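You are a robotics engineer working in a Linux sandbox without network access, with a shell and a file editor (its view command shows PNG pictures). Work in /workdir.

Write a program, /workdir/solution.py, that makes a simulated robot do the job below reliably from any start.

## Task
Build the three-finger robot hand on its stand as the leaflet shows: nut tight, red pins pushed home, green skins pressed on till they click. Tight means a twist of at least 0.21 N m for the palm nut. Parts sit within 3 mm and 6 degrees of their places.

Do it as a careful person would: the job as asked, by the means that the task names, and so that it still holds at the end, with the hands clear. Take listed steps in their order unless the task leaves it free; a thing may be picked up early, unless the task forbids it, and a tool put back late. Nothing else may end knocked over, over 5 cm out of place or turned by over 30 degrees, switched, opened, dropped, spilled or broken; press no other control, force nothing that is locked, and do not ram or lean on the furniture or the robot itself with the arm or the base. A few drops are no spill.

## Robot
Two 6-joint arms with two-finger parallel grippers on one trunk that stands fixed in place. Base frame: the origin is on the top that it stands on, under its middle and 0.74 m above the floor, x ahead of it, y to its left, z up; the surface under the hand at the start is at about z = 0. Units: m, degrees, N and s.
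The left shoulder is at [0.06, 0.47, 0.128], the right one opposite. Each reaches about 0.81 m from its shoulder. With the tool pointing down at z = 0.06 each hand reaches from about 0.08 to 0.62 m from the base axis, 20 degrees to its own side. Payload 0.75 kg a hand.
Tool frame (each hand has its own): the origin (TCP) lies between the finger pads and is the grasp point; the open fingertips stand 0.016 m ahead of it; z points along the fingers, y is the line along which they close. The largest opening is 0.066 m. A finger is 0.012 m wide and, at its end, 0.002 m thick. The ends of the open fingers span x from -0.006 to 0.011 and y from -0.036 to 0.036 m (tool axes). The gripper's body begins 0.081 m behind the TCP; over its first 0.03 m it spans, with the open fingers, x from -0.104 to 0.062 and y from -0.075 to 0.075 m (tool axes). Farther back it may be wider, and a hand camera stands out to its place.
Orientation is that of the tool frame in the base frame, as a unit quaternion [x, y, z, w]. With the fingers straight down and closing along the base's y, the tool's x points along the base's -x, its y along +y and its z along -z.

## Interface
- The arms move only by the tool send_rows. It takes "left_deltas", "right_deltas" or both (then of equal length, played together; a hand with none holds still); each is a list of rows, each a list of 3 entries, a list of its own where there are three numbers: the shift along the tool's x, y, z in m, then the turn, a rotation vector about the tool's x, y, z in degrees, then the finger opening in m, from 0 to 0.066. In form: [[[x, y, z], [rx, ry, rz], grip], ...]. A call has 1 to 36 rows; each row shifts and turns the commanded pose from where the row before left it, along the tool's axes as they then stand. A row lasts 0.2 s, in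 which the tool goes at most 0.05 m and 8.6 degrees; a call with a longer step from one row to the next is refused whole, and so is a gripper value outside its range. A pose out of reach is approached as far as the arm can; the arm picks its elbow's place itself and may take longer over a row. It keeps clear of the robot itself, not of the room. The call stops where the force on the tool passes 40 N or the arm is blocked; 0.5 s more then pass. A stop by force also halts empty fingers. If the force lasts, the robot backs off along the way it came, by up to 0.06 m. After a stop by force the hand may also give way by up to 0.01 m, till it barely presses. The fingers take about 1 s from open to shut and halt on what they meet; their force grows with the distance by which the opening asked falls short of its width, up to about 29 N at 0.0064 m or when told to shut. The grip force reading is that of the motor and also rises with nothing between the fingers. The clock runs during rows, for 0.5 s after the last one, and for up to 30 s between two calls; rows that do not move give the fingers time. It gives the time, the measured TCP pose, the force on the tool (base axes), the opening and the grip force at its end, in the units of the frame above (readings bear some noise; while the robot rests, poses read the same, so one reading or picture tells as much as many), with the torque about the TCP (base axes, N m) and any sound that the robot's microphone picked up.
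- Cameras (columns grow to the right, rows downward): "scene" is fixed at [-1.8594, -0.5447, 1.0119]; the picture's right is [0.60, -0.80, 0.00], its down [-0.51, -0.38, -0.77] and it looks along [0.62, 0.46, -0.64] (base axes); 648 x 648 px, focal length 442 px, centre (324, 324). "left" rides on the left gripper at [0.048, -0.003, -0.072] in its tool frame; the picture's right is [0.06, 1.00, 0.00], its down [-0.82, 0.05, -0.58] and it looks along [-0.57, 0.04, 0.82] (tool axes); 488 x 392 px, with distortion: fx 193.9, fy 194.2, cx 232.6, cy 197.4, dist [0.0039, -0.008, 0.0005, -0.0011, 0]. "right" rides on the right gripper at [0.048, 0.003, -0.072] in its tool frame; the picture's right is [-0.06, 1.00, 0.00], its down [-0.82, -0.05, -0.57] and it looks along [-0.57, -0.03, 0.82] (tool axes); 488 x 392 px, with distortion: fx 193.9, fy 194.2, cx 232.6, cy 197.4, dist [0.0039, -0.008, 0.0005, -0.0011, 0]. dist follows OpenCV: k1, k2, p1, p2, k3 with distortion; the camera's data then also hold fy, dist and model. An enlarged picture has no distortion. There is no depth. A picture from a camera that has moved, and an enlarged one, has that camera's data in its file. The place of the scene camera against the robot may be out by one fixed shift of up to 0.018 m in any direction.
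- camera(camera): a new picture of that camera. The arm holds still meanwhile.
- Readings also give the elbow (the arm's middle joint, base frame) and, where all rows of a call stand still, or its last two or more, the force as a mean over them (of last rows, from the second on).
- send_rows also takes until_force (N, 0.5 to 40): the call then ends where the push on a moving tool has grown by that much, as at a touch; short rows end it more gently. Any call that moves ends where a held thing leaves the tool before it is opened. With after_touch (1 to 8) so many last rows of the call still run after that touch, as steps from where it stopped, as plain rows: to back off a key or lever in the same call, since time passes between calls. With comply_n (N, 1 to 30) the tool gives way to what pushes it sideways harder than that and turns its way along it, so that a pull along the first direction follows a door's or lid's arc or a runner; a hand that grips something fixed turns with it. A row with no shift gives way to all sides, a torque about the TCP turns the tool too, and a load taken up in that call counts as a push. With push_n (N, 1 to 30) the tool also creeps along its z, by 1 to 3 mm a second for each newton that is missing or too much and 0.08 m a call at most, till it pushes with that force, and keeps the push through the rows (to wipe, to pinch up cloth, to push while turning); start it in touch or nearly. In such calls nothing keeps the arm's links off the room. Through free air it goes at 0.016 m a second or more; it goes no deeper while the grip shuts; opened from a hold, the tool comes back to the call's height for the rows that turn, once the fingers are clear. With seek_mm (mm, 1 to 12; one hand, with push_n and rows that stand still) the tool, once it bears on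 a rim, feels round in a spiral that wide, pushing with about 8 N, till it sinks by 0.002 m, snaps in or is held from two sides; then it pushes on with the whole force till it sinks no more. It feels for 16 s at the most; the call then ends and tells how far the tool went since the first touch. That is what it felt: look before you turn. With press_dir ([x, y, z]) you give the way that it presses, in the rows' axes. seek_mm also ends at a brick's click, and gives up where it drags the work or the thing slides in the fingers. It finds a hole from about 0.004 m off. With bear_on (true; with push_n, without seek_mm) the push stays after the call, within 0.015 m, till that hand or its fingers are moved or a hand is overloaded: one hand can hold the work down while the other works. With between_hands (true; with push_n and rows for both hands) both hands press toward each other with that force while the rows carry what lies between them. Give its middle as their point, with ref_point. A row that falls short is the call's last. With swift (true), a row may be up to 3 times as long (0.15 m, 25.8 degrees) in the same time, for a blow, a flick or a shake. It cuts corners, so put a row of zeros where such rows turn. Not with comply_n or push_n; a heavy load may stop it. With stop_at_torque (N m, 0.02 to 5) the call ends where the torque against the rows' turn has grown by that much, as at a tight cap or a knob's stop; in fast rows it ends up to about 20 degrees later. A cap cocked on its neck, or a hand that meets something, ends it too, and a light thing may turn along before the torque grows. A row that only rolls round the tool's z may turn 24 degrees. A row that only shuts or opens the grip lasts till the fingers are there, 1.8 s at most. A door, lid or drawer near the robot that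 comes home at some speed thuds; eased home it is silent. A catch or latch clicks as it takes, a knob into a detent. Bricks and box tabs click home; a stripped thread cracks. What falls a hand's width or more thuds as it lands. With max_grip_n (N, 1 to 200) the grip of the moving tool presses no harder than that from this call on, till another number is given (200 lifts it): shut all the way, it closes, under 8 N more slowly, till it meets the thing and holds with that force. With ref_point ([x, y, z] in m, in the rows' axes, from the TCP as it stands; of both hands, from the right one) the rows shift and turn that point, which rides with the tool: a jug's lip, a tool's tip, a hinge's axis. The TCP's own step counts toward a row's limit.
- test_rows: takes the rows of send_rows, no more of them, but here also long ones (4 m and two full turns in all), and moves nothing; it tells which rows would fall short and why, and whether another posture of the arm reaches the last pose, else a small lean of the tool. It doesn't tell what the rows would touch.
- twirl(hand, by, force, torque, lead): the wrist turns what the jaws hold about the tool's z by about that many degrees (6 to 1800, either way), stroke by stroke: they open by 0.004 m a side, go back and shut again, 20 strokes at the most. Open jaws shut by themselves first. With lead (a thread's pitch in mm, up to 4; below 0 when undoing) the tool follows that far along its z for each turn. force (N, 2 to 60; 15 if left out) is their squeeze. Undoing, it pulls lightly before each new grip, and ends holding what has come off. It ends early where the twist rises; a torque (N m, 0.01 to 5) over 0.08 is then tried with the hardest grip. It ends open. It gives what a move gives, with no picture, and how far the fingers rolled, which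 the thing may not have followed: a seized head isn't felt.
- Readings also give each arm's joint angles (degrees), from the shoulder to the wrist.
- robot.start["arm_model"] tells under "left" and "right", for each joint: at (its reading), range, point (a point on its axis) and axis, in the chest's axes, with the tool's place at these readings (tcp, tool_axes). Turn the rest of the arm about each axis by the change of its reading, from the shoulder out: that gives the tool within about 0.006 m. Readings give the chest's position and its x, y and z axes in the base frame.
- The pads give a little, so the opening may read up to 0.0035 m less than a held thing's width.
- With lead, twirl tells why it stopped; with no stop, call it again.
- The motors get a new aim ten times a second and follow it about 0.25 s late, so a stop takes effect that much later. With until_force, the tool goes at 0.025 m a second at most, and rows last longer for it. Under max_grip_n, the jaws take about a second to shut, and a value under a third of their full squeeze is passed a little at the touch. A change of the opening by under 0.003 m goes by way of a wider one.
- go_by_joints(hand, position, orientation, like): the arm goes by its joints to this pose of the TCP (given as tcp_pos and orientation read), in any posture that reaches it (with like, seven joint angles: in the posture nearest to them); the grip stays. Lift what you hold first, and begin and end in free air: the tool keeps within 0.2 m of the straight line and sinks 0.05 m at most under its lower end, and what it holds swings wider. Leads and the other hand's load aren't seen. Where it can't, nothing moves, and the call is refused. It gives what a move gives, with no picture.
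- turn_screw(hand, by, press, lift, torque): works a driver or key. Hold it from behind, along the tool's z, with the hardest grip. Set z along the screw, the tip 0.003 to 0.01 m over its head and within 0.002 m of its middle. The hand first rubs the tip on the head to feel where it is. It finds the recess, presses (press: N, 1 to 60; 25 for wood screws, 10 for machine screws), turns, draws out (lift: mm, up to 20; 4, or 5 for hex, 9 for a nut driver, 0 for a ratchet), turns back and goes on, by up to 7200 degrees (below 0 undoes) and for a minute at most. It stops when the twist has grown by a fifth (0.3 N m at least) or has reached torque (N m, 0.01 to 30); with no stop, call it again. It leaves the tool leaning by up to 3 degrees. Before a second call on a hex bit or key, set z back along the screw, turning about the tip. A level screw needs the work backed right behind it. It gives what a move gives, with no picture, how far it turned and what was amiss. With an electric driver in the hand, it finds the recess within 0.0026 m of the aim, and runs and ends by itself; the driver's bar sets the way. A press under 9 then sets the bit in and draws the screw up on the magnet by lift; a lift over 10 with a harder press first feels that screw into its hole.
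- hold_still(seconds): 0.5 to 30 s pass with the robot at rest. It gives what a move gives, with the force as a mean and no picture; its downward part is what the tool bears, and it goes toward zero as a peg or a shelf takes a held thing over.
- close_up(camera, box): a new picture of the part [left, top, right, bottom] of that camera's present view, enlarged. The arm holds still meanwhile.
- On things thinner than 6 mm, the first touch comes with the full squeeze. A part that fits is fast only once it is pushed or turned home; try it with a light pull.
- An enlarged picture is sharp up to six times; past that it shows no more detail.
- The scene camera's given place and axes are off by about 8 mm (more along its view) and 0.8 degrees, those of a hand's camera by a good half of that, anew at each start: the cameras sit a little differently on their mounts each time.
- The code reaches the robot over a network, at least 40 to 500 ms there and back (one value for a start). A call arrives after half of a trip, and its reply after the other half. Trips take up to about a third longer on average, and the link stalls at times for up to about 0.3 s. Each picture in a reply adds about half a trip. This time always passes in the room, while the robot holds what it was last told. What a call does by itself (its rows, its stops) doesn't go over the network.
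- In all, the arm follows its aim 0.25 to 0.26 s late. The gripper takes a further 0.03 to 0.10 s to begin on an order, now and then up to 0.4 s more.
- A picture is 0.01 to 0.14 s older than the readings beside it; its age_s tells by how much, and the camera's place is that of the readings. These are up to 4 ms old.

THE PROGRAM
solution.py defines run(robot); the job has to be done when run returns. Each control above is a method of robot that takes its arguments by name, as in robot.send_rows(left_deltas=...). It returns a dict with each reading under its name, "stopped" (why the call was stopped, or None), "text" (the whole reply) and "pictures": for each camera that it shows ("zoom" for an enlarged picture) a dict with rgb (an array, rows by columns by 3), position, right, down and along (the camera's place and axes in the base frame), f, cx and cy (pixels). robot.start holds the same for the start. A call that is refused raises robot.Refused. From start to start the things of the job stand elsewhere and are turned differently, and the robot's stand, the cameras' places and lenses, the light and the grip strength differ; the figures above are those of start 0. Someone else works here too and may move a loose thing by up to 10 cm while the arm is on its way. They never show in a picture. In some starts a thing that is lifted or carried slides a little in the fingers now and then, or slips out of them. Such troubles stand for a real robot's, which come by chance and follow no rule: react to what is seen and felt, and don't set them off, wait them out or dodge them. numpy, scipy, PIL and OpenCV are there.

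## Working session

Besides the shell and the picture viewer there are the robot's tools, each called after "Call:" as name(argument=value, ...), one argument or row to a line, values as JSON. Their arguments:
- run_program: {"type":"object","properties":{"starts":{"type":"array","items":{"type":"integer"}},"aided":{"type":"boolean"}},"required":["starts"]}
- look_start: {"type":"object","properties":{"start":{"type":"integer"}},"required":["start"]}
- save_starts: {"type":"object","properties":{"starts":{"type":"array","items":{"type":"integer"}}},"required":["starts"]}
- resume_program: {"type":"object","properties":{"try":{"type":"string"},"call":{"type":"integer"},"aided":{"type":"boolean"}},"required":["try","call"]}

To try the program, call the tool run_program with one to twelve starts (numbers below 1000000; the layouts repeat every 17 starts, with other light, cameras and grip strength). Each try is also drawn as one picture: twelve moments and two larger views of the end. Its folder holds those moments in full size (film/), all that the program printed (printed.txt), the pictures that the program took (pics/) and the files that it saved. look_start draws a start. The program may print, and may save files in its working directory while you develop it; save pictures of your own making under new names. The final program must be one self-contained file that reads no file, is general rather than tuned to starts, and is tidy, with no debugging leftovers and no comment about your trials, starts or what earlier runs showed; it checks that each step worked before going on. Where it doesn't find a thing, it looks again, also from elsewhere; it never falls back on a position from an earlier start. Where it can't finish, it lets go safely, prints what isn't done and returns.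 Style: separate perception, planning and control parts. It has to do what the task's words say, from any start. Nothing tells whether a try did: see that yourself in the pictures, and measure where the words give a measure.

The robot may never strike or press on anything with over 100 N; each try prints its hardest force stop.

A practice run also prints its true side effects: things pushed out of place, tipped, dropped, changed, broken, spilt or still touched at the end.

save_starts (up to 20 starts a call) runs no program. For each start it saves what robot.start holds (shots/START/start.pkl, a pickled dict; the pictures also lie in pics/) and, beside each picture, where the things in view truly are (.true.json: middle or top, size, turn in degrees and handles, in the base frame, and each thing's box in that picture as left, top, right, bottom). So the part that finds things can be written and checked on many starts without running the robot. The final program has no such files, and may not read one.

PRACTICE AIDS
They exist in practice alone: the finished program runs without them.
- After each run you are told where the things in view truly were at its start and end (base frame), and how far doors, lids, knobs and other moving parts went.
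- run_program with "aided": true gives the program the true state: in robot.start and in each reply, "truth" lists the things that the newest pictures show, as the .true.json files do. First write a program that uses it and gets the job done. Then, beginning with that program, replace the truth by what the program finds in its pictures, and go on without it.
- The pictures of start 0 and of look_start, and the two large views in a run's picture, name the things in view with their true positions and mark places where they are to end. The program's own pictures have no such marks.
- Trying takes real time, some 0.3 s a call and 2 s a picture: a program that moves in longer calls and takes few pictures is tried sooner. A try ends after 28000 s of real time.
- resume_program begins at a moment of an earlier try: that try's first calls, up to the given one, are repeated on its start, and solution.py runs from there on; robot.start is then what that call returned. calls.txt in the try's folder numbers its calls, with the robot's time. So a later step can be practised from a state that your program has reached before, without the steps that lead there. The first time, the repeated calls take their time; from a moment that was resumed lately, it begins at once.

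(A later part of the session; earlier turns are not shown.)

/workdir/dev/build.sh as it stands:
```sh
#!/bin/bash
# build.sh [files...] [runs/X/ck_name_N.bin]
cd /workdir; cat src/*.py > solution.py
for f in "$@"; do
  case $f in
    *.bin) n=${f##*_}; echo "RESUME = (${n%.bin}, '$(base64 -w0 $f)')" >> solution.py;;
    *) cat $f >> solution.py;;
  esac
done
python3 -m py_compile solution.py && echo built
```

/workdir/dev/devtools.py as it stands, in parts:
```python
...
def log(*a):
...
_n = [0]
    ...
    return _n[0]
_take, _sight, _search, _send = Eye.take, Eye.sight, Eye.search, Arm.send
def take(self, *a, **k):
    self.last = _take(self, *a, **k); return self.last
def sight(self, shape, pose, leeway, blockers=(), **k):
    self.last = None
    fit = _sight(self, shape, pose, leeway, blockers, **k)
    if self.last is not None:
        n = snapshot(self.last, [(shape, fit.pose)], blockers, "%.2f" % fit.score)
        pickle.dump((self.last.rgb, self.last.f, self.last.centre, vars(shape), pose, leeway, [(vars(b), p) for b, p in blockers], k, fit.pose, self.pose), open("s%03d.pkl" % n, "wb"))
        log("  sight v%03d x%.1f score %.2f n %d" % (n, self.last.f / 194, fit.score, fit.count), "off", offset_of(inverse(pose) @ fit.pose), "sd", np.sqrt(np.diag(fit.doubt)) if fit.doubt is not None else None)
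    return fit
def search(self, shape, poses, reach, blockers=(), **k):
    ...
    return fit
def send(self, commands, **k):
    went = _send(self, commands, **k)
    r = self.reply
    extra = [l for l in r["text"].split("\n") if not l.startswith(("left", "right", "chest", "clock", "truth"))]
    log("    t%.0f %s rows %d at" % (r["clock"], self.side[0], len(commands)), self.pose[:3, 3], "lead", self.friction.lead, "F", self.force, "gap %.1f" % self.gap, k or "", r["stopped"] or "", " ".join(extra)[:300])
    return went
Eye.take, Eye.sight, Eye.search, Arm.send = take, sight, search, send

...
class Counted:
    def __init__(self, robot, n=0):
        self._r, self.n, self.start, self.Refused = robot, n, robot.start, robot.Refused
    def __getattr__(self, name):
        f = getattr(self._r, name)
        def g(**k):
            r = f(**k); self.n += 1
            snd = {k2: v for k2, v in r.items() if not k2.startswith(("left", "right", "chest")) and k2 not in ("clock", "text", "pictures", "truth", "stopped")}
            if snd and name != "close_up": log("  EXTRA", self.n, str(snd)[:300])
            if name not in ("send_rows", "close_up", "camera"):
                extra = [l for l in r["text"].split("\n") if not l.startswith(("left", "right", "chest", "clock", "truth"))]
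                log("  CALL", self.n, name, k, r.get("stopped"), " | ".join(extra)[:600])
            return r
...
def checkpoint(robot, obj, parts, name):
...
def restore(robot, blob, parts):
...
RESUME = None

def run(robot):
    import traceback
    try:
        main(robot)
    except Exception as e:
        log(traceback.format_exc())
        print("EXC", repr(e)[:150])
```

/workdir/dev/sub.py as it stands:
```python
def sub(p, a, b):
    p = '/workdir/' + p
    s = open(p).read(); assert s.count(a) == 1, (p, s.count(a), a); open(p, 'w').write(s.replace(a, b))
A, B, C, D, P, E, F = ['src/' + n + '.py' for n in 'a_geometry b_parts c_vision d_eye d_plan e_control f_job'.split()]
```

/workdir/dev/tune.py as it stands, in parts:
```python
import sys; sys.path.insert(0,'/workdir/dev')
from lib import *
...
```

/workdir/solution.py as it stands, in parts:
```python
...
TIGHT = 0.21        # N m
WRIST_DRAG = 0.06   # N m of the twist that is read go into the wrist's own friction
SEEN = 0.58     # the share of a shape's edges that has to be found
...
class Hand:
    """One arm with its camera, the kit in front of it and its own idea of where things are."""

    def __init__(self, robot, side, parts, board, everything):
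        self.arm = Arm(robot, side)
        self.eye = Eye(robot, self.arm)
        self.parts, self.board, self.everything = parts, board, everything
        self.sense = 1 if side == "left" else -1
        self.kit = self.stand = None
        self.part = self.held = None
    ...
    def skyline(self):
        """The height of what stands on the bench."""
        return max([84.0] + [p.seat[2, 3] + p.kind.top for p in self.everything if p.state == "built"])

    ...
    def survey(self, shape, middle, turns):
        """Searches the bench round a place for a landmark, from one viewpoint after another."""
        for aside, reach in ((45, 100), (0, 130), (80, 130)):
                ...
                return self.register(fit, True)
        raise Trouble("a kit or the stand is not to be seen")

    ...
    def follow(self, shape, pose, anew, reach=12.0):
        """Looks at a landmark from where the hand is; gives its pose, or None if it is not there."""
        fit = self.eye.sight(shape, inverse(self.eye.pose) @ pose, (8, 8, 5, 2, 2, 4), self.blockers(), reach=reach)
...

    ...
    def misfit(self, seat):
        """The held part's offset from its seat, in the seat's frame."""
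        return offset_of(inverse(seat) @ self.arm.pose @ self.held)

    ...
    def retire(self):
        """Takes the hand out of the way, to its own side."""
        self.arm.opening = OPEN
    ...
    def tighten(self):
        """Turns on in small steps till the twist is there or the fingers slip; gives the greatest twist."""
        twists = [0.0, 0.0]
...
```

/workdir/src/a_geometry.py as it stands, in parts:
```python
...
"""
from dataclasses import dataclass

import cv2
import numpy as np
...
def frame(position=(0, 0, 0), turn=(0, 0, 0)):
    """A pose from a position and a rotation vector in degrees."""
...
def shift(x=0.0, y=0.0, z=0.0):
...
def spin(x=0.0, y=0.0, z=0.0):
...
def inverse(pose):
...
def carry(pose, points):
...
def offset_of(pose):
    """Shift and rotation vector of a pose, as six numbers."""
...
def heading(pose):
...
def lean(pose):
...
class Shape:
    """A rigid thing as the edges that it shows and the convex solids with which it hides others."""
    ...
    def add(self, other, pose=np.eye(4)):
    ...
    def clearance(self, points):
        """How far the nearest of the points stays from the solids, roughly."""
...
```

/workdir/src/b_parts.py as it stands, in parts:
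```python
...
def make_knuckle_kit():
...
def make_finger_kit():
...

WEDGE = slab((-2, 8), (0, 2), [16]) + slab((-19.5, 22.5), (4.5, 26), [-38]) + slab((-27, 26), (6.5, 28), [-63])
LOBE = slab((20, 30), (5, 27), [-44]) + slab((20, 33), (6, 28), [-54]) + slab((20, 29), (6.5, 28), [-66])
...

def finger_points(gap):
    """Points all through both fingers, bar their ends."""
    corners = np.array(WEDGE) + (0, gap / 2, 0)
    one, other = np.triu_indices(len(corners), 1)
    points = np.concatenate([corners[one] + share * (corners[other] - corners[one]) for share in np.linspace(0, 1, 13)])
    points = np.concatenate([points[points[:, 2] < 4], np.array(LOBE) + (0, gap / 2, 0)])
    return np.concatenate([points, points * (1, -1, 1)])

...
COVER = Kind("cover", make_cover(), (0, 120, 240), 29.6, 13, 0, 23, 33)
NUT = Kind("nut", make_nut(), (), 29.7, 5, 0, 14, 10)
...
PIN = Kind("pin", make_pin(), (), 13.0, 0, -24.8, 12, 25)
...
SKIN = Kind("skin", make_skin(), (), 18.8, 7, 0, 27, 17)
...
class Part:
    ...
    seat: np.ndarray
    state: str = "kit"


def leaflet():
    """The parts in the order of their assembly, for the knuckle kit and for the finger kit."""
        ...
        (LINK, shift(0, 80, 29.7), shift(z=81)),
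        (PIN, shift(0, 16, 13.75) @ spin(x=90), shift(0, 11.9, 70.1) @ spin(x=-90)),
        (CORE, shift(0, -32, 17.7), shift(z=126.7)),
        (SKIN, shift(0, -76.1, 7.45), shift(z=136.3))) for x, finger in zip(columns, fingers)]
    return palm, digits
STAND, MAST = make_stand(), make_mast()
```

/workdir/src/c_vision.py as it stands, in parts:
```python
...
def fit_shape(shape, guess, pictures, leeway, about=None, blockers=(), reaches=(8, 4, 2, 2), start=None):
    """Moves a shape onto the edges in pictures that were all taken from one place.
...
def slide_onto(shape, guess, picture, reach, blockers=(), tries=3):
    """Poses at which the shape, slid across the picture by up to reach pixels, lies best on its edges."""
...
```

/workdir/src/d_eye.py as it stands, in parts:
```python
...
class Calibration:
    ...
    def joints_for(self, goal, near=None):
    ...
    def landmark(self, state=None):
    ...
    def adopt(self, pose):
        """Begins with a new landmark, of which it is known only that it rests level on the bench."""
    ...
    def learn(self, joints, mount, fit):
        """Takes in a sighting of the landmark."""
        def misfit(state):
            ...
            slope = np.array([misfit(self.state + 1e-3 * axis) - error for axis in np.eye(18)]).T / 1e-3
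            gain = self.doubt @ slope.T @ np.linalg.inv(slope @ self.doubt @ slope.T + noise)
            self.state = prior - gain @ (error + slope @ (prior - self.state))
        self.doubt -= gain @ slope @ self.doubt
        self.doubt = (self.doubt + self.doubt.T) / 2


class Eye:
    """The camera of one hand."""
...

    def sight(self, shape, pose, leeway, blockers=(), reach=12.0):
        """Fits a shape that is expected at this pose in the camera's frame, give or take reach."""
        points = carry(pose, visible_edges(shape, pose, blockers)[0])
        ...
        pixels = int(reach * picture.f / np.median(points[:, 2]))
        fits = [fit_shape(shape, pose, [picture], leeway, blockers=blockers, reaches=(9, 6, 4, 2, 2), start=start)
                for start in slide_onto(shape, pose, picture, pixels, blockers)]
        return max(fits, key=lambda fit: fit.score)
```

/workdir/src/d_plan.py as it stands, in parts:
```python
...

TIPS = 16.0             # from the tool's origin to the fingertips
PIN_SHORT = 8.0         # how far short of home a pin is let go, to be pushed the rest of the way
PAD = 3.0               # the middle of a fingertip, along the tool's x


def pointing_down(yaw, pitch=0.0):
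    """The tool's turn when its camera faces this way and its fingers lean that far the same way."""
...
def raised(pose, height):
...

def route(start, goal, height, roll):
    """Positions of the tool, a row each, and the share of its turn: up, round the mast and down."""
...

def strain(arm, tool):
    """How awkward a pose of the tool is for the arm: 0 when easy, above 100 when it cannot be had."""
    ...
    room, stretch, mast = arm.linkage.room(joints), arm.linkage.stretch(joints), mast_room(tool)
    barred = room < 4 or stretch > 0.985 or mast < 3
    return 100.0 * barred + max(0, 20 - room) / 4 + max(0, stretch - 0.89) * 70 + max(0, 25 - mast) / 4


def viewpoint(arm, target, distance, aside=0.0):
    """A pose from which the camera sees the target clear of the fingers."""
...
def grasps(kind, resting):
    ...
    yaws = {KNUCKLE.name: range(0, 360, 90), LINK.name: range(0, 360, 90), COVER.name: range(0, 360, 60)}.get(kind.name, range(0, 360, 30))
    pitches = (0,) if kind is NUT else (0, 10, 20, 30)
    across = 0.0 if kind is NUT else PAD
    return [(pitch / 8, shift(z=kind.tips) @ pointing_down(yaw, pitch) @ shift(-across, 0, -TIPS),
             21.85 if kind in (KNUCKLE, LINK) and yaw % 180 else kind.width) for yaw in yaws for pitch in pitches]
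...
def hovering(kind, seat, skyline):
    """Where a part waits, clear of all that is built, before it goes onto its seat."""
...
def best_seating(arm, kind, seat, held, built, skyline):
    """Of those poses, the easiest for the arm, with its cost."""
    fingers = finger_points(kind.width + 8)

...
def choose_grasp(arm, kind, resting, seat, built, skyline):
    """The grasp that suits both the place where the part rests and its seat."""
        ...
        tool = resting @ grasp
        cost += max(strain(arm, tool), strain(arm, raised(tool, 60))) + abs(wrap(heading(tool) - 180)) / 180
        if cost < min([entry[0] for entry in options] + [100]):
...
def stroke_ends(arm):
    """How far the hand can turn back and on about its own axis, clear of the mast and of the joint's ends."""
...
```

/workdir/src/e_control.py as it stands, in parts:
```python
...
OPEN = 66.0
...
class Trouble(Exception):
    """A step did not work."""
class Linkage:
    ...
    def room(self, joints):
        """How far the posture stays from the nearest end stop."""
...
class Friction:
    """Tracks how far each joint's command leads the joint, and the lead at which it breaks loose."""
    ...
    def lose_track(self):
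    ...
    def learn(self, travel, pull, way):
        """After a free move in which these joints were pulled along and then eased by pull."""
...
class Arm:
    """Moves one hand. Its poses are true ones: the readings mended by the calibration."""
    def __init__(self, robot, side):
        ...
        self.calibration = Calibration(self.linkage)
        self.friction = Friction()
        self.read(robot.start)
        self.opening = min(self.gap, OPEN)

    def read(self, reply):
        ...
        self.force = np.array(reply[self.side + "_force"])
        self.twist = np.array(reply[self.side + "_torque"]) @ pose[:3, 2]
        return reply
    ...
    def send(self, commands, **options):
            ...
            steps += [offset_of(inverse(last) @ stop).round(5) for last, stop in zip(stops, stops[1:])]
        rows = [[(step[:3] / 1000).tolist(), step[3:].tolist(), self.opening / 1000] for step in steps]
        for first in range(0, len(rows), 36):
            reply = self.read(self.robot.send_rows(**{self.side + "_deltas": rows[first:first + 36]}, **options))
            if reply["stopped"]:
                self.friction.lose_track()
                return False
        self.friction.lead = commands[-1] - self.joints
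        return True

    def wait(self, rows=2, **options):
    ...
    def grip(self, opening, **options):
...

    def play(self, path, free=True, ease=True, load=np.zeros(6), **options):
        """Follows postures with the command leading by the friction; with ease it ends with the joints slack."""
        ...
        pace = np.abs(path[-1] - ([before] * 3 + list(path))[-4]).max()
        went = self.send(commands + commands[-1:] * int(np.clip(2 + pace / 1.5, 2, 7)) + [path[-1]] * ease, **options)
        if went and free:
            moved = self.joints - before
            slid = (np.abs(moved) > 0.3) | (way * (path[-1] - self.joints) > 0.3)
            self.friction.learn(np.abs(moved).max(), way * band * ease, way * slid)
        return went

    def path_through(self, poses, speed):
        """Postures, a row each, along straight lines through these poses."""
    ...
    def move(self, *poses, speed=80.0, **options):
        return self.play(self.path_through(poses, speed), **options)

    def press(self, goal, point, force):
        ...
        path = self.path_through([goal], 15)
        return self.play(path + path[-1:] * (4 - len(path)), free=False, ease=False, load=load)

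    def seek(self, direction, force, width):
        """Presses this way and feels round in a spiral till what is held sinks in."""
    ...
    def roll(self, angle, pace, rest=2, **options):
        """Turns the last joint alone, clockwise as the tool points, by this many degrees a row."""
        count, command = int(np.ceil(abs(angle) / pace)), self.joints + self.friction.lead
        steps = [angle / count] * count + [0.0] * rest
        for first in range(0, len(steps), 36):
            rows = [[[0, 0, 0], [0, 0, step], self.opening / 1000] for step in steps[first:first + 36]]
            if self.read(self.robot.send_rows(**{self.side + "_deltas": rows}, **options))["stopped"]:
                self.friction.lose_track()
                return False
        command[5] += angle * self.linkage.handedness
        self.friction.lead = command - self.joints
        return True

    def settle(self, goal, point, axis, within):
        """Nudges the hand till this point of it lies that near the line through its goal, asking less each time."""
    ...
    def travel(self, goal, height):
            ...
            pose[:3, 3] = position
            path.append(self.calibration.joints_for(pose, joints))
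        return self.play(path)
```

```bash
cd /workdir && python3 - <<'E'
import sys; sys.path.insert(0,'dev')
from sub import *
# parts
sub(B,'''shift(0, 11.9, 70.1) @ spin(x=-90)''','''shift(0, 12.4, 69.9) @ spin(x=-90)''')
sub(B,'''shift(z=126.7)),''','''shift(z=127.2)),''')
sub(B,'''shift(z=136.3)))''','''shift(z=137.2)))''')
sub(B,'''    state: str = "kit"
''','''    state: str = "kit"      # then "held", "placed" and "built"; "lost" while it is nowhere to be seen
    fast: bool = False      # whether it was felt or heard to go home
    tool: np.ndarray = None     # where the hand let go of it, in the stand's frame
''')
sub(B,'''def finger_points(gap):
    """Points all through both fingers, bar their ends."""
    corners = np.array(WEDGE) + (0, gap / 2, 0)
    one, other = np.triu_indices(len(corners), 1)
    points = np.concatenate([corners[one] + share * (corners[other] - corners[one]) for share in np.linspace(0, 1, 13)])
    points = np.concatenate([points[points[:, 2] < 4], np.array(LOBE) + (0, gap / 2, 0)])
''','''@cache
def finger_points(gap, upto=TIPS):
    """Points all through both fingers, up to this far along the tool."""
    corners = np.array(WEDGE) + (0, gap / 2, 0)
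    one, other = np.triu_indices(len(corners), 1)
    points = np.concatenate([corners[one] + share * (corners[other] - corners[one]) for share in np.linspace(0, 1, 13)])
    points = np.concatenate([points[points[:, 2] <= upto], np.array(LOBE) + (0, gap / 2, 0)])
''')
sub(B,'''WEDGE = slab''','''TIPS = 16.0     # from the tool's origin to the fingertips
PAD = 3.0       # the middle of a fingertip, along the tool's x
WEDGE = slab''')
sub(A,'''from dataclasses import dataclass
''','''from dataclasses import dataclass
from functools import cache
''')
# plan
sub(P,'''TIPS = 16.0             # from the tool's origin to the fingertips
PIN_SHORT = 8.0         # how far short of home a pin is let go, to be pushed the rest of the way
PAD = 3.0               # the middle of a fingertip, along the tool's x
''','''PIN_SHORT = 8.0     # how far short of home a pin is let go, to be pushed the rest of the way
SPARE = 16.0        # how much wider than a part the fingers open to take it
''')
sub(P,'''def route(''','''def base_room(arm, tool, gap):
    """How far the fingers stay from the base of their own arm."""
    points = carry(tool, finger_points(gap))
    return np.maximum(np.linalg.norm(points[:, :2] - arm.linkage.points[0, :2], axis=1) - 110, points[:, 2] - 88).min()


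def route(''')
sub(P,'''def strain(arm, tool):''','''def strain(arm, tool, gap=40.0):''')
sub(P,'''    barred = room < 4 or stretch > 0.985 or mast < 3
    return 100.0 * barred + max(0, 20 - room) / 4 + max(0, stretch - 0.89) * 70 + max(0, 25 - mast) / 4
''','''    base = min(base_room(arm, pose, gap) for pose in (tool, arm.linkage.pose(joints)))
    barred = room < 4 or stretch > 0.985 or mast < 3 or base < 0
    return (100.0 * barred + max(0, 20 - room) / 4 + max(0, stretch - 0.89) * 70 + max(0, 25 - mast) / 4
            + max(0, 14 - base) / 1.5)
''')
sub(P,'''(0, 10, 20, 30)
    across''','''(0, 10, -10, 20, -20, 30)
    across''')
sub(P,'''[(pitch / 8, shift(z=kind.tips)''','''[(abs(pitch) / 8, shift(z=kind.tips)''')
sub(P,'''finger_points(kind.width + 8)''','''finger_points(kind.width + 8, 4)''')
sub(P,'''max(strain(arm, tool), strain(arm, raised(tool, 60)))''','''max(strain(arm, raised(tool, height), width + SPARE) for height in (0, 60))''')
# control
sub(E,'''        self.friction = Friction()
        self.read''','''        self.friction = Friction()
        self.heard = []
        self.read''')
sub(E,'''        self.twist = np.array''','''        self.heard += [reply["heard"]] if reply.get("heard") else []
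        self.twist = np.array''')
sub(E,'''        rows = [[(step[:3] / 1000).tolist(), step[3:].tolist(), self.opening / 1000] for step in steps]
        for first in range(0, len(rows), 36):
            reply = self.read(self.robot.send_rows(**{self.side + "_deltas": rows[first:first + 36]}, **options))
            if reply["stopped"]:
                self.friction.lose_track()
                return False
        self.friction.lead = commands[-1] - self.joints
        return True
''','''        return self.send_steps(steps, commands[-1], **options)

    def send_steps(self, steps, command, **options):
        """Plays steps of the tool that lead to this commanded posture; tells whether all of them ran."""
        rows = [[(step[:3] / 1000).tolist(), step[3:].tolist(), self.opening / 1000] for step in steps]
        for first in range(0, len(rows), 36):
            try:
                reply = self.read(self.robot.send_rows(**{self.side + "_deltas": rows[first:first + 36]}, **options))
            except self.robot.Refused as refusal:
                raise Trouble(f"a move was refused: {refusal}")
            if reply["stopped"]:
                self.friction.lose_track()
                return False
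        self.friction.lead = command - self.joints
        return True
''')
sub(E,'''        went = self.send(commands + commands[-1:] * int(np.clip(2 + pace / 1.5, 2, 7)) + [path[-1]] * ease, **options)
        if went and free:
            moved = self.joints - before
            slid = (np.abs(moved) > 0.3) | (way * (path[-1] - self.joints) > 0.3)
            self.friction.learn(np.abs(moved).max(), way * band * ease, way * slid)
        return went
''','''        if not self.send(commands + commands[-1:] * int(np.clip(2 + pace / 1.5, 2, 7)) + [path[-1]] * ease):
            raise Trouble(f"a move was stopped: {self.reply['stopped']}")
        if free:
            if np.abs(path[-1] - self.joints).max() > 4:
                self.friction.lose_track()
                raise Trouble("a move fell short")
            moved = self.joints - before
            slid = (np.abs(moved) > 0.3) | (way * (path[-1] - self.joints) > 0.3)
            self.friction.learn(np.abs(moved).max(), way * band * ease, way * slid)
''')
sub(E,'''load=np.zeros(6), **options):''','''load=np.zeros(6)):''')
sub(E,'''        return self.play(self.path_through(poses, speed), **options)''','''        self.play(self.path_through(poses, speed), **options)''')
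sub(E,'''        return self.play(path + path[-1:]''','''        self.play(path + path[-1:]''')
sub(E,'''        steps = [angle / count] * count + [0.0] * rest
        for first in range(0, len(steps), 36):
            rows = [[[0, 0, 0], [0, 0, step], self.opening / 1000] for step in steps[first:first + 36]]
            if self.read(self.robot.send_rows(**{self.side + "_deltas": rows}, **options))["stopped"]:
                self.friction.lose_track()
                return False
        command[5] += angle * self.linkage.handedness
        self.friction.lead = command - self.joints
        return True
''','''        command[5] += angle * self.linkage.handedness
        return self.send_steps(np.outer([angle / count] * count + [0.0] * rest, np.eye(6)[5]), command, **options)
''')
sub(E,'''        count, command = int(np.ceil(abs(angle) / pace)), self''','''        count, command = max(1, int(np.ceil(abs(angle) / pace))), self''')
sub(E,'''            path.append(self.calibration.joints_for(pose, joints))
        return self.play(path)''','''            path.append(self.calibration.joints_for(pose, joints))
        if min(self.linkage.room(joints) for joints in path) < 0:
            raise Trouble("the way is out of the arm's reach")
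        self.play(path)''')
# eye
sub(D,'''    def sight(self, shape, pose, leeway, blockers=(), reach=12.0):
        """Fits a shape that is expected at this pose in the camera's frame, give or take reach."""''',
'''    def sight(self, shape, pose, leeway, blockers=(), reach=12.0, about=None, guesses=()):
        """Fits a shape that is expected at this pose in the camera's frame or at other guesses, give or take reach."""''')
sub(D,'''        fits = [fit_shape(shape, pose, [picture], leeway, blockers=blockers, reaches=(9, 6, 4, 2, 2), start=start)
                for start in slide_onto(shape, pose, picture, pixels, blockers)]''','''        fits = [fit_shape(shape, pose, [picture], leeway, about, blockers, (9, 6, 4, 2, 2), start)
                for guess in (pose, *guesses) for start in slide_onto(shape, guess, picture, pixels, blockers)]''')
sub(D,'''        """Takes in a sighting of the landmark."""''','''        """Takes in a sighting of the landmark, unless it shows that the landmark has been moved."""''')
sub(D,'''            gain = self.doubt @ slope.T @ np.linalg.inv(slope @ self.doubt @ slope.T + noise)
            self.state = prior - gain @ (error + slope @ (prior - self.state))
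        self.doubt -= gain @ slope @ self.doubt
        self.doubt = (self.doubt + self.doubt.T) / 2
''','''            error, weights = error + slope @ (prior - self.state), np.linalg.inv(slope @ self.doubt @ slope.T + noise)
            gain = self.doubt @ slope.T @ weights
            self.state = prior - gain @ error
        self.surprise = error @ weights @ error
        if self.surprise > 150:
            self.state = prior
            return False
        self.doubt -= gain @ slope @ self.doubt
        self.doubt = (self.doubt + self.doubt.T) / 2
        return True
''')
E
cat > src/f_job.py <<'E'


# ======================================================================================
# Control: what one hand does with the parts
# ======================================================================================

TIGHT = 0.21        # N m
WRIST_DRAG = 0.06   # N m of the twist that is read go into the wrist's own friction
SEEN = 0.58         # the share of a part's edges that has to be found
SEEN_WHOLE = 0.5    # the same for a kit or the stand, whose parts have some play


def assembly(base, placed):
    shape = Shape().add(base)
    for other, pose in placed:
        shape.add(other, pose)
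    return shape


class Hand:
    """One arm with its camera, the kit in front of it and its own idea of where things are."""

    def __init__(self, robot, side, board, parts, everything):
        self.arm = Arm(robot, side)
        self.eye = Eye(robot, self.arm)
        self.board, self.parts, self.everything = board, parts, everything
        self.sense = 1 if side == "left" else -1
        self.kit = self.stand = None
        self.part = self.held = None

    def kit_shape(self, without=None):
        return assembly(self.board, [(p.kind.shape, p.slot) for p in self.parts if p.state == "kit" and p is not without])

    def stand_shape(self):
        return assembly(STAND, [(p.kind.shape, p.seat) for p in self.everything if p.state == "built"])

    def built(self):
        return Shape().add(self.stand_shape(), self.stand)

    def skyline(self):
        """The height of what stands on the bench."""
        return max([84.0] + [p.seat[2, 3] + p.kind.top + p.kind.plunge * (p.state == "placed")
                             for p in self.everything if p.state in ("placed", "built")])

    def blockers(self):
        found = [self.eye.fingers()]
        if self.part:
            found.append((self.part.kind.shape, inverse(self.eye.mount) @ self.held))
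        return found

    def travel(self, tool):
        below = TIPS + 5
        if self.part:
            below = max(below, carry(self.held, self.part.kind.shape.corners())[:, 2].max() + 5)
        self.arm.travel(tool, self.skyline() + below + 12)

    def retire(self):
        """Takes the hand out of the way, to its own side."""
        self.travel(shift(220, 330 * self.sense, 260) @ pointing_down(-40 * self.sense))

    # ---- looking ----

    def register(self, fit, anew):
        calibration = self.arm.calibration
        if anew or not calibration.learn(self.arm.joints, self.eye.mount, fit):
            calibration.adopt(self.eye.pose @ fit.pose)
            if not calibration.learn(self.arm.joints, self.eye.mount, fit):
                return None
        return calibration.landmark()

    def survey(self, shape, middle, turns):
        """Searches the bench round a place for a landmark, from one viewpoint after another."""
        for aside, reach in ((45, 100), (0, 130), (80, 130), (20, 180)):
            self.travel(viewpoint(self.arm, np.array([*middle, 30]), 230 + reach, aside * self.sense))
            fit = self.eye.search(shape, [shift(*middle) @ spin(z=turn) for turn in turns], reach, self.blockers())
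            pose = self.register(fit, True) if fit.score > SEEN_WHOLE and fit.count > 200 else None
            if pose is not None:
                return pose
        raise Trouble("a kit or the stand is not to be seen")

    def follow(self, shape, pose, anew, reach=12.0):
        """Looks at a landmark from where the hand is; gives its pose, or None if it is not there."""
        fit = self.eye.sight(shape, inverse(self.eye.pose) @ pose, (8, 8, 5, 2, 2, 4), self.blockers(), reach)
        return self.register(fit, anew) if fit.score > SEEN_WHOLE and fit.count > 60 else None

    def find_kit(self):
        """Finds the kit and, by looking at it from several sides, how the joints' readings are out."""
        shape = self.kit_shape()
        around = shift(120, 240 * self.sense) @ spin(z=-90) if self.kit is None else self.kit
        self.kit = self.survey(shape, around[:2, 3], heading(around) + np.arange(-30, 31, 6))
        for distance, aside in ((240, -10), (220, 110)):
            self.travel(viewpoint(self.arm, carry(self.kit, (0, 20, 20)), distance, aside * self.sense))
            seen = self.follow(shape, self.kit, False, reach=20)
            self.kit = self.kit if seen is None else seen

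    def find_stand(self, around):
        self.stand = self.survey(self.stand_shape(), around[:2, 3], heading(around) + np.arange(-56, 57, 8))

    def see_stand(self, anew, reach=12.0):
        """Looks at the stand from where the hand is, or else searches for it."""
        seen = self.follow(self.stand_shape(), self.stand, anew, reach)
        if seen is None:
            if self.part and self.part.kind is COVER:
                self.put_back()
            self.find_stand(self.stand)
            raise Trouble("the stand had to be found anew")
        self.stand = seen

    def holds_part(self):
        return self.part is not None and self.arm.gap > 0.4 * self.part.kind.width

    def look_at_held(self):
        """Measures how the part sits in the fingers, in which it may have slid or swung."""
        back, shape, fingers = inverse(self.eye.mount), self.part.kind.shape, [self.eye.fingers()]
        pads, pose = back @ shift(PAD, 0, TIPS - 4), back @ self.held
        fit = self.eye.sight(shape, pose, (0.8, 0.5, 0.8, 1, 1.5, 1), fingers, 5, pads)
        change = np.abs(offset_of(inverse(pads) @ fit.pose @ inverse(pose) @ pads))
        if fit.score < 0.75 or (change > (1.5, 1.5, 1.5, 3, 3, 3)).any():
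            swung = [pads @ spin(y=angle) @ inverse(pads) @ pose for angle in (-30, -20, -10, 10, 20, 30)]
            loose = self.eye.sight(shape, pose, (5, 0.5, 5, 1.5, 15, 1.5), fingers, 12, pads, swung)
            fit = loose if loose.score > fit.score else fit
        if fit.score < SEEN:
            raise Trouble("it is not to be seen in the fingers")
        self.held = self.eye.mount @ fit.pose

    # ---- fetching ----

    def take_hold(self, part, resting, scenery):
        """Grips a part that is expected in this pose, amid other things; tells whether it was there."""
        arm, kind = self.arm, part.kind
        grasp, width = choose_grasp(arm, kind, resting, self.stand @ part.seat, self.built(), self.skyline())
        arm.opening = min(width + SPARE, OPEN)
        self.travel(raised(resting @ grasp, 45))
        back = inverse(self.eye.pose)
        leeway = (6, 0.7, 6, 0.3, 2, 0.3) if kind is PIN else (6, 6, 0.7, 0.3, 0.3, 3 if kind.turns else 0.01)
        fit = self.eye.sight(kind.shape, back @ resting, leeway, [self.eye.fingers(), (scenery, back)], 10)
        if fit.score < SEEN:
            return False
        resting = self.eye.pose @ fit.pose
        tool = resting @ grasp
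        arm.move(raised(tool, 14), tool, speed=40)
        arm.settle(tool, (PAD, 0, TIPS), (0, 0, 1), 1.0)
        self.held = inverse(arm.pose) @ resting
        self.held[1, 3] = inverse(grasp)[1, 3]
        arm.grip(0)
        if not width - 4 < arm.gap < width + 2:
            arm.grip(width + SPARE)
            raise Trouble("the fingers did not close on it")
        self.part, part.state = part, "held"
        return True

    def fetch(self, part):
        arm = self.arm
        if not self.take_hold(part, self.kit @ part.slot, Shape().add(self.kit_shape(without=part), self.kit)):
            part.state = "lost"
            raise Trouble("it is not in its place")
        arm.move(raised(arm.pose, 30), speed=30, free=False)
        arm.move(raised(arm.pose, 25))

    def look_for(self, part):
        self.find_kit()
        part.state = "kit"

    def put_back(self):
        """Sets the held part down where it came from."""
        part = self.part
        slot = best_seating(self.arm, part.kind, self.kit @ part.slot, self.held, self.built(), 0)[1]
        tool = slot @ inverse(self.held)
        self.travel(raised(tool, 40))
        self.arm.move(raised(tool, -1), speed=20, free=False)
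        self.let_go("kit")
        self.withdraw()

    # ---- fitting ----

    def misfit(self, seat):
        """The held part's offset from its seat, in the seat's frame."""
        return offset_of(inverse(seat) @ self.arm.pose @ self.held)

    def tool_over(self, seat, gap):
        return seat @ shift(z=gap) @ inverse(self.held)

    def push_to(self, seat, gap, speed=10.0):
        self.arm.move(self.tool_over(seat, gap), speed=speed, free=False, ease=False)
        return self.misfit(seat)[2]

    def aim(self, part):
        """Brings the held part to just short of its first touch, by what the camera sees; gives its seat."""
        arm, kind = self.arm, part.kind
        self.look_at_held()
        cost, seat = best_seating(arm, kind, self.stand @ part.seat, self.held, self.built(), self.skyline())
        if cost >= 100:
            self.put_back()
            raise Trouble("its seat is out of reach with this grasp")
        turn = inverse(self.stand) @ seat
        self.travel(hovering(kind, seat, self.skyline()) @ inverse(self.held))
        self.see_stand(True)
        self.look_at_held()
        arm.move(self.tool_over(self.stand @ turn, kind.plunge + 9), speed=50)
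        self.see_stand(False, reach=5)
        seat = self.stand @ turn
        arm.move(self.tool_over(seat, kind.plunge + 3), speed=30)
        arm.settle(self.tool_over(seat, kind.plunge + 3), carry(self.held, (0, 0, kind.foot)), seat[:3, 2], 0.4)
        return seat

    def enter(self, part, seat):
        """Starts the part into its seat. On a rim it feels for the way, but not sideways, which would shove the stand."""
        plunge = part.kind.plunge
        if self.push_to(seat, plunge - 7, speed=8) > plunge - 2.5 and part.kind is not PIN:
            self.arm.seek(-seat[:3, 2], 10, 3)
        if self.misfit(seat)[2] > plunge - 2.5:
            raise Trouble("it does not go in")

    def press(self, part, seat):
        """Presses the held part on, harder and harder, till it is there."""
        short = PIN_SHORT * (part.kind is PIN)
        forces = {PIN: (1, 2.5, 4), SKIN: (5, 9, 13, 17, 22, 28)}.get(part.kind, (6, 12, 16))
        gap = self.push_to(seat, short, speed=15)
        for force in forces:
            self.arm.press(self.tool_over(seat, max(gap - 5, short - 1)), self.held[:3, 3], -force * seat[:3, 2])
            gap = self.misfit(seat)[2]
            part.fast = part.kind is SKIN and "snap" in " ".join(self.arm.heard)
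            if part.fast or (gap < short + 1.2 and part.kind is not SKIN):
                break
        if gap > short + 2.5 and not part.fast:
            raise Trouble("it sticks short of its seat")

    def fit(self, part):
        seat = self.aim(part)
        self.arm.heard.clear()
        try:
            self.enter(part, seat)
            if part.kind is not NUT:
                self.press(part, seat)
        except Trouble:
            self.arm.move(self.arm.pose, self.tool_over(seat, part.kind.plunge + 9), speed=20, free=False)
            raise
        gap = self.misfit(seat)[2]
        if part.kind is NUT:
            self.screw_down(part, gap)
        else:
            self.let_go("placed")
        if part.kind is PIN:
            self.push_pin(part, gap, 3.5)
        self.withdraw()

    def let_go(self, state):
        arm, part = self.arm, self.part
        arm.move(arm.pose, free=False)
        arm.grip(arm.gap + 9)
        part.state, part.tool, self.part = state, inverse(self.stand) @ arm.pose, None

    def withdraw(self):
        arm = self.arm
        arm.move(arm.pose @ shift(z=-30), raised(arm.pose @ shift(z=-30), 15), speed=40)

    def push_pin(self, part, gap, firm):
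        """Pushes a pin that sticks out by this much home with the shut fingertips, with this force at least."""
        arm, seat, tool = self.arm, self.stand @ part.seat, self.stand @ part.tool
        axis = seat[:3, 2]
        edge = np.array([PAD - 5 * np.sign(tool[:3, 0] @ axis), 0, TIPS - 3])
        tool[:3, 3] += carry(seat, (0, 0, PIN.top)) - carry(tool, edge)

        def behind(distance):
            return shift(*axis * distance) @ tool

        if arm.pose[2, 3] > tool[2, 3] + 15:
            self.travel(raised(behind(gap + 6), 40))
        arm.move(behind(gap + 6), speed=30)
        arm.grip(0.5)
        arm.settle(behind(gap + 5), edge, axis, 1.0)
        for force in (2, 3.5, 5, 7, 9):
            arm.press(behind(max(gap - 8, -1)), edge, -force * axis)
            gap = (carry(arm.pose, edge) - carry(tool, edge)) @ axis
            if force >= firm and gap < 1.8:
                break
        arm.move(behind(10), speed=30, free=False)
        arm.opening, part.fast = 30, True

    # ---- checking ----

    def inspect(self, part):
        """The pose of a part on or near its seat, seen from where the hand is or else from farther off; or None."""
        kind = part.kind
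        leeway = (0.4, 0.4, 5, 1, 1, 0.01) if kind is PIN else (1, 1, 5, 2, 2, 2 if kind.turns else 0.01)
        for aside in (None, 0, 60, -60):
            if aside is not None:
                self.travel(viewpoint(self.arm, (self.stand @ part.seat)[:3, 3], 230, aside))
            self.see_stand(True)
            back = inverse(self.eye.pose)
            seat = back @ self.stand @ part.seat
            proud = [seat @ shift(z=kind.plunge * share) for share in (0.3, 0.6)]
            fit = self.eye.sight(kind.shape, seat, leeway, [self.eye.fingers(), (self.built(), back)], 6, guesses=proud)
            if fit.score > SEEN and fit.count > 20:
                return self.eye.pose @ fit.pose
        return None

    def finish(self, part):
        """Checks a part that was let go of on its seat, and does what is still wanting."""
        kind, pose = part.kind, self.inspect(part)
        if pose is None:
            part.state = "lost"
            raise Trouble("it is not on its seat")
        offset = inverse(self.stand @ part.seat) @ pose
        seated = np.linalg.norm(carry(offset, (0, 0, kind.top / 2)) - (0, 0, kind.top / 2)) < 2.2 and lean(offset) < 4.5
        if kind is SKIN and part.fast or seated and (part.fast or kind not in (NUT, PIN)):
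            part.state = "built"
            return
        if kind is PIN:
            self.push_pin(part, offset[2, 3], 5)
        elif self.take_hold(part, pose, self.built()):
            if kind is NUT:
                self.screw_down(part, offset[2, 3])
            else:
                self.arm.move(raised(self.arm.pose, kind.plunge + 10), speed=20, free=False)
                raise Trouble("it was not seated")
        self.withdraw()
        raise Trouble("it was not home")

    # ---- the nut ----

    def regrip_nut(self, seat, height):
        """Turns the open hand back and grips the nut again; gives its height over its seat."""
        arm = self.arm
        arm.roll(stroke_ends(arm)[0], 24, rest=3)
        fit = self.eye.sight(NUT.shape, inverse(self.eye.pose) @ raised(seat, height), (1.5, 1.5, 1, 0.3, 0.3, 0.01),
                             [self.eye.fingers()], 4)
        if fit.score < SEEN:
            raise Trouble("it is not on the stud")
        nut, tool = self.eye.pose @ fit.pose, arm.pose
        tool[:3, 3] = carry(nut, (0, 0, NUT.tips + 1 + TIPS))
        arm.move(tool)
        arm.settle(tool, (0, 0, TIPS), (0, 0, 1), 0.6)
        arm.grip(0)
        return (inverse(seat) @ nut)[2, 3]

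    def tighten(self):
        """Turns on in small steps till the twist is there or the fingers slip; gives the greatest twist."""
        twists = [0.0, 0.0]
        for _ in range(min(20, stroke_ends(self.arm)[1] // 2)):
            self.arm.roll(2.5, 1.25, rest=3)
            twists.append(-self.arm.twist - WRIST_DRAG)
            if np.mean(twists[-3:]) > 1.35 * TIGHT:
                break
        return np.convolve(twists + [0.0], np.ones(3) / 3, "valid").max()

    def screw_down(self, part, height):
        """Runs the held nut down the stud, stroke by stroke, tightens it and lets go."""
        arm, seat = self.arm, self.stand @ part.seat
        for _ in range(20):
            arm.move(raised(arm.pose, -1.5 if height > 4.5 else 0), free=False)
            before = arm.joints[5]
            ran = arm.roll(max(stroke_ends(arm)[1], 5), 12 if height > 1.5 else 4, stop_at_torque=0.15)
            height -= abs(arm.joints[5] - before) / 360 * PITCH
            part.fast = not ran and height < 1.5 and self.tighten() > 1.15 * TIGHT
            self.part = part
            self.let_go("placed")
            if part.fast:
                return
            height = self.regrip_nut(seat, height)
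        arm.grip(arm.gap + 9)
        raise Trouble("it does not get tight")


# ======================================================================================
# The job
# ======================================================================================

def install(hand, part):
    """Takes one part from the kit to its seat, going back a step wherever one does not work."""
    steps = {"kit": hand.fetch, "held": hand.fit, "placed": hand.finish, "lost": hand.look_for}
    troubles = 0
    while part.state != "built":
        try:
            steps[part.state](part)
        except Trouble as trouble:
            print(f"{part.kind.name}: {trouble}")
            troubles += 1
            if hand.part and not hand.holds_part():
                part.state, hand.part = "lost", None
            if troubles > 8:
                raise


def leave(hand):
    """Lets go of whatever the hand holds, safely, and takes it out of the way."""
    for step in [hand.put_back] * bool(hand.part) + [hand.retire]:
        try:
            step()
        except Trouble as trouble:
            print(f"{hand.arm.side} hand: {trouble}")


def run(robot):
    palm, digits = leaflet()
    parts, stand = palm + digits, shift(175, -35)
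    for side, board, share in (("left", make_knuckle_kit(), palm), ("right", make_finger_kit(), digits)):
        hand = Hand(robot, side, board, share, parts)
        try:
            hand.find_kit()
            hand.find_stand(stand)
            for part in share:
                install(hand, part)
            stand = hand.stand
        except Trouble as trouble:
            print(f"Giving up ({trouble}). Not done:", ", ".join(p.kind.name for p in parts if p.state != "built"))
            return
        finally:
            leave(hand)
    print("The hand is built.")
E
sed -i 's/^WRIST_DRAG/PITCH = 1.0         # of the stud'"'"'s thread\nWRIST_DRAG/' src/f_job.py
python3 - <<'E'
import sys; sys.path.insert(0,'/workdir/dev')
from sub import *
T='dev/devtools.py'
s=open('/workdir/'+T).read()
s=s[:s.index('def run(robot):')]
s=s.replace('''def sight(self, shape, pose, leeway, blockers=(), **k):
    self.last = None
    fit = _sight(self, shape, pose, leeway, blockers, **k)''','''def sight(self, shape, pose, leeway, blockers=(), reach=12.0, about=None, guesses=()):
    self.last = None
    k = dict(reach=reach, about=about, guesses=guesses)
    fit = _sight(self, shape, pose, leeway, blockers, **k)''')
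s=s.replace('''_take, _sight, _search, _send = Eye.take, Eye.sight, Eye.search, Arm.send''','''_take, _sight, _search, _send = Eye.take, Eye.sight, Eye.search, Arm.send_steps''')
s=s.replace('''def send(self, commands, **k):
    went = _send(self, commands, **k)''','''def send(self, commands, command, **k):
    went = _send(self, commands, command, **k)''')
s=s.replace('''Eye.search, Arm.send = take''','''Eye.search, Arm.send_steps = take''')
s=s.replace('''"off", offset_of(inverse(pose) @ fit.pose), "sd", np.sqrt(np.diag(fit.doubt)) if fit.doubt is not None else None)''','''"off", offset_of(inverse(pose) @ fit.pose))''')
s+='''
def _wrap(cls, name, after=None, before=None):
    f = getattr(cls, name)
    def g(self, *a, **k):
        if before: before(self, *a)
        try:
            r = f(self, *a, **k)
        except Trouble as t:
            log("TROUBLE in", name, t); raise
        if after: after(self, r, *a)
        return r
    setattr(cls, name, g)
def _truth(h, tag):
    t = {}
    for e in h.arm.robot.last_truth: log(" TRUTH", tag, e["name"], np.array(e["centre"]) * 1000, e.get("yaw"), e.get("tilt"))
def _begin(h, p, *a): log("PART", p.kind.name, h.everything.index(p), p.state, "t%.0f" % h.arm.reply["clock"], "call", h.arm.robot.n)
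for _m in ("fetch", "fit", "finish", "look_for"): _wrap(Hand, _m, before=_begin)
_wrap(Hand, "take_hold", lambda h, r, *a: log("HOLD", r, offset_of(h.held) if r else "", "gap %.1f" % h.arm.gap, h.arm.reply[h.arm.side + "_grasp_force"], "lean %.0f" % (180 - lean(h.arm.pose)), "base %.0f" % base_room(h.arm, h.arm.pose, 35), h.arm.joints))
_wrap(Hand, "aim", lambda h, seat, p: log("AIMED", h.misfit(seat), "lean %.0f" % (180 - lean(h.arm.pose)), "room %.1f" % h.built().clearance(carry(h.tool_over(seat, PIN_SHORT * (p.kind is PIN)), finger_points(h.arm.gap, 4))), "strain %.1f" % strain(h.arm, h.arm.pose), "stand", h.stand[:2, 3], "%.1f" % heading(h.stand)))
_wrap(Hand, "enter", lambda h, r, p, seat: log("ENTER", h.misfit(seat)))
_wrap(Hand, "press", lambda h, r, p, seat: log("PRESS", h.misfit(seat), h.arm.heard))
_wrap(Hand, "inspect", lambda h, r, p: log("INSPECT", None if r is None else offset_of(inverse(h.stand @ p.seat) @ r)))
_wrap(Hand, "regrip_nut", lambda h, r, *a: log("REGRIP", "%.2f" % r, "gap %.1f" % h.arm.gap))
_wrap(Hand, "tighten", lambda h, r: log("TWIST %.3f" % r))
_wrap(Arm, "seek", lambda a, r, *x: log("SEEK", a.reply["stopped"]))
_wrap(Calibration, "learn", lambda c, r, *a: log("  learn %.0f" % c.surprise, c.state[:12]) if c.surprise > 20 else None)
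_install, _run, _hands = install, run, []
def install(hand, part):
    if hand not in _hands: _hands.append(hand)
    if part.state == "built": return
    _install(hand, part)
    checkpoint(hand.arm.robot, _hands, hand.everything, "%02d" % hand.everything.index(part))
def resume(robot):
    palm, digits = leaflet()
    parts = palm + digits
    hands = restore(robot, RESUME[1], parts)
    for k, (side, board, share) in enumerate((("left", make_knuckle_kit(), palm), ("right", make_finger_kit(), digits))):
        if k + 1 < len(hands): continue
        if k < len(hands):
            hand = hands[k]; hand.board, hand.parts, hand.everything = board, share, parts
            hand.eye.mount_score = 1
        else:
            hand = Hand(robot, side, board, share, parts); hand.find_kit(); hand.find_stand(stand)
        _hands[:] = hands[:k]
        try:
            for part in share: install(hand, part)
        finally:
            leave(hand)
        stand = hand.stand
def final_truth(robot):
    seen = dict(robot.seen_truth)
    for e in robot.camera(camera="scene").get("truth", []):
        log("END", e["name"], np.array(e["centre"]) * 1000, e.get("yaw"), e.get("tilt"))
def run(robot):
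    import traceback
    robot = Counted(robot, RESUME[0] if RESUME else 0)
    try:
        (main if "main" in globals() else resume if RESUME else _run)(robot)
    except Exception as e:
        log(traceback.format_exc())
        print("EXC", repr(e)[:150])
    final_truth(robot)
'''
s=s.replace('''robot, n, robot.start, robot.Refused
''','''robot, n, robot.start, robot.Refused
        self.seen_truth = {}
''')
s=s.replace('''def _truth(h, tag):
    t = {}
    for e in h.arm.robot.last_truth: log(" TRUTH", tag, e["name"], np.array(e["centre"]) * 1000, e.get("yaw"), e.get("tilt"))
''','')
s=s.replace('''            if snd and name != "close_up": log("  EXTRA"''','''            if name == "close_up" and r.get("truth"):
                with open("truth.txt", "a") as f2:
                    for e in r["truth"]: print(self.n, "t%.0f" % r.get("clock", -1), "v%03d" % (_n[0] + 1), e["name"], np.array(e["centre"]) * 1000, e.get("yaw"), e.get("tilt"), file=f2)
            if snd and name != "close_up": log("  EXTRA"''')
open('/workdir/'+T,'w').write(s)
E
dev/build.sh dev/devtools.py; sed -n '/^class Counted/,/^KINDS/p' dev/devtools.py; python3 - <<'E'
import pickle,json
t=json.load(open('/workdir/shots/1/pics/000_scene.true.json'))
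e=t[0] if isinstance(t,list) else t
print(str(e)[:700])
E
```

```text
built
class Counted:
    def __init__(self, robot, n=0):
        self._r, self.n, self.start, self.Refused = robot, n, robot.start, robot.Refused
        self.seen_truth = {}
    def __getattr__(self, name):
        f = getattr(self._r, name)
        def g(**k):
            r = f(**k); self.n += 1
            snd = {k2: v for k2, v in r.items() if not k2.startswith(("left", "right", "chest")) and k2 not in ("clock", "text", "pictures", "truth", "stopped")}
            if name == "close_up" and r.get("truth"):
                with open("truth.txt", "a") as f2:
                    for e in r["truth"]: print(self.n, "t%.0f" % r.get("clock", -1), "v%03d" % (_n[0] + 1), e["name"], np.array(e["centre"]) * 1000, e.get("yaw"), e.get("tilt"), file=f2)
            if snd and name != "close_up": log("  EXTRA", self.n, str(snd)[:300])
            if name not in ("send_rows", "close_up", "camera"):
                extra = [l for l in r["text"].split("\n") if not l.startswith(("left", "right", "chest", "clock", "truth"))]
                log("  CALL", self.n, name, k, r.get("stopped"), " | ".join(extra)[:600])
            return r
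        return g
KINDS = {k.name: k for k in (KNUCKLE, COVER, NUT, LINK, PIN, CORE, SKIN)}
{'time_s': 0.0, 'things': [{'name': 'palm stand', 'centre': [0.159, -0.057, 0.042], 'size': [0.13, 0.13, 0.083], 'yaw': -75.0, 'tilt': 0, 'foot_top_z': [0.0, 0.083], 'box': [470, 218, 503, 245]}, {'name': 'palm cover', 'centre': [0.153, 0.257, 0.019], 'size': [0.12, 0.12, 0.023], 'yaw': -94.0, 'tilt': 0, 'foot_top_z': [0.007, 0.03], 'box': [410, 203, 436, 218]}, {'name': 'knuckle', 'centre': [0.055, 0.292, 0.028], 'size': [0.03, 0.024, 0.041], 'yaw': -94.0, 'tilt': 0, 'foot_top_z': [0.007, 0.048], 'box': [401, 208, 410, 220]}, {'name': 'finger link', 'centre': [0.225, -0.205, 0.042], 'size': [0.022, 0.02, 0.067], 'yaw': -90.0, 'tilt': 0, 'foot_top_z': [0.008, 0.075], 'box': [522, 223, 531, 2
```

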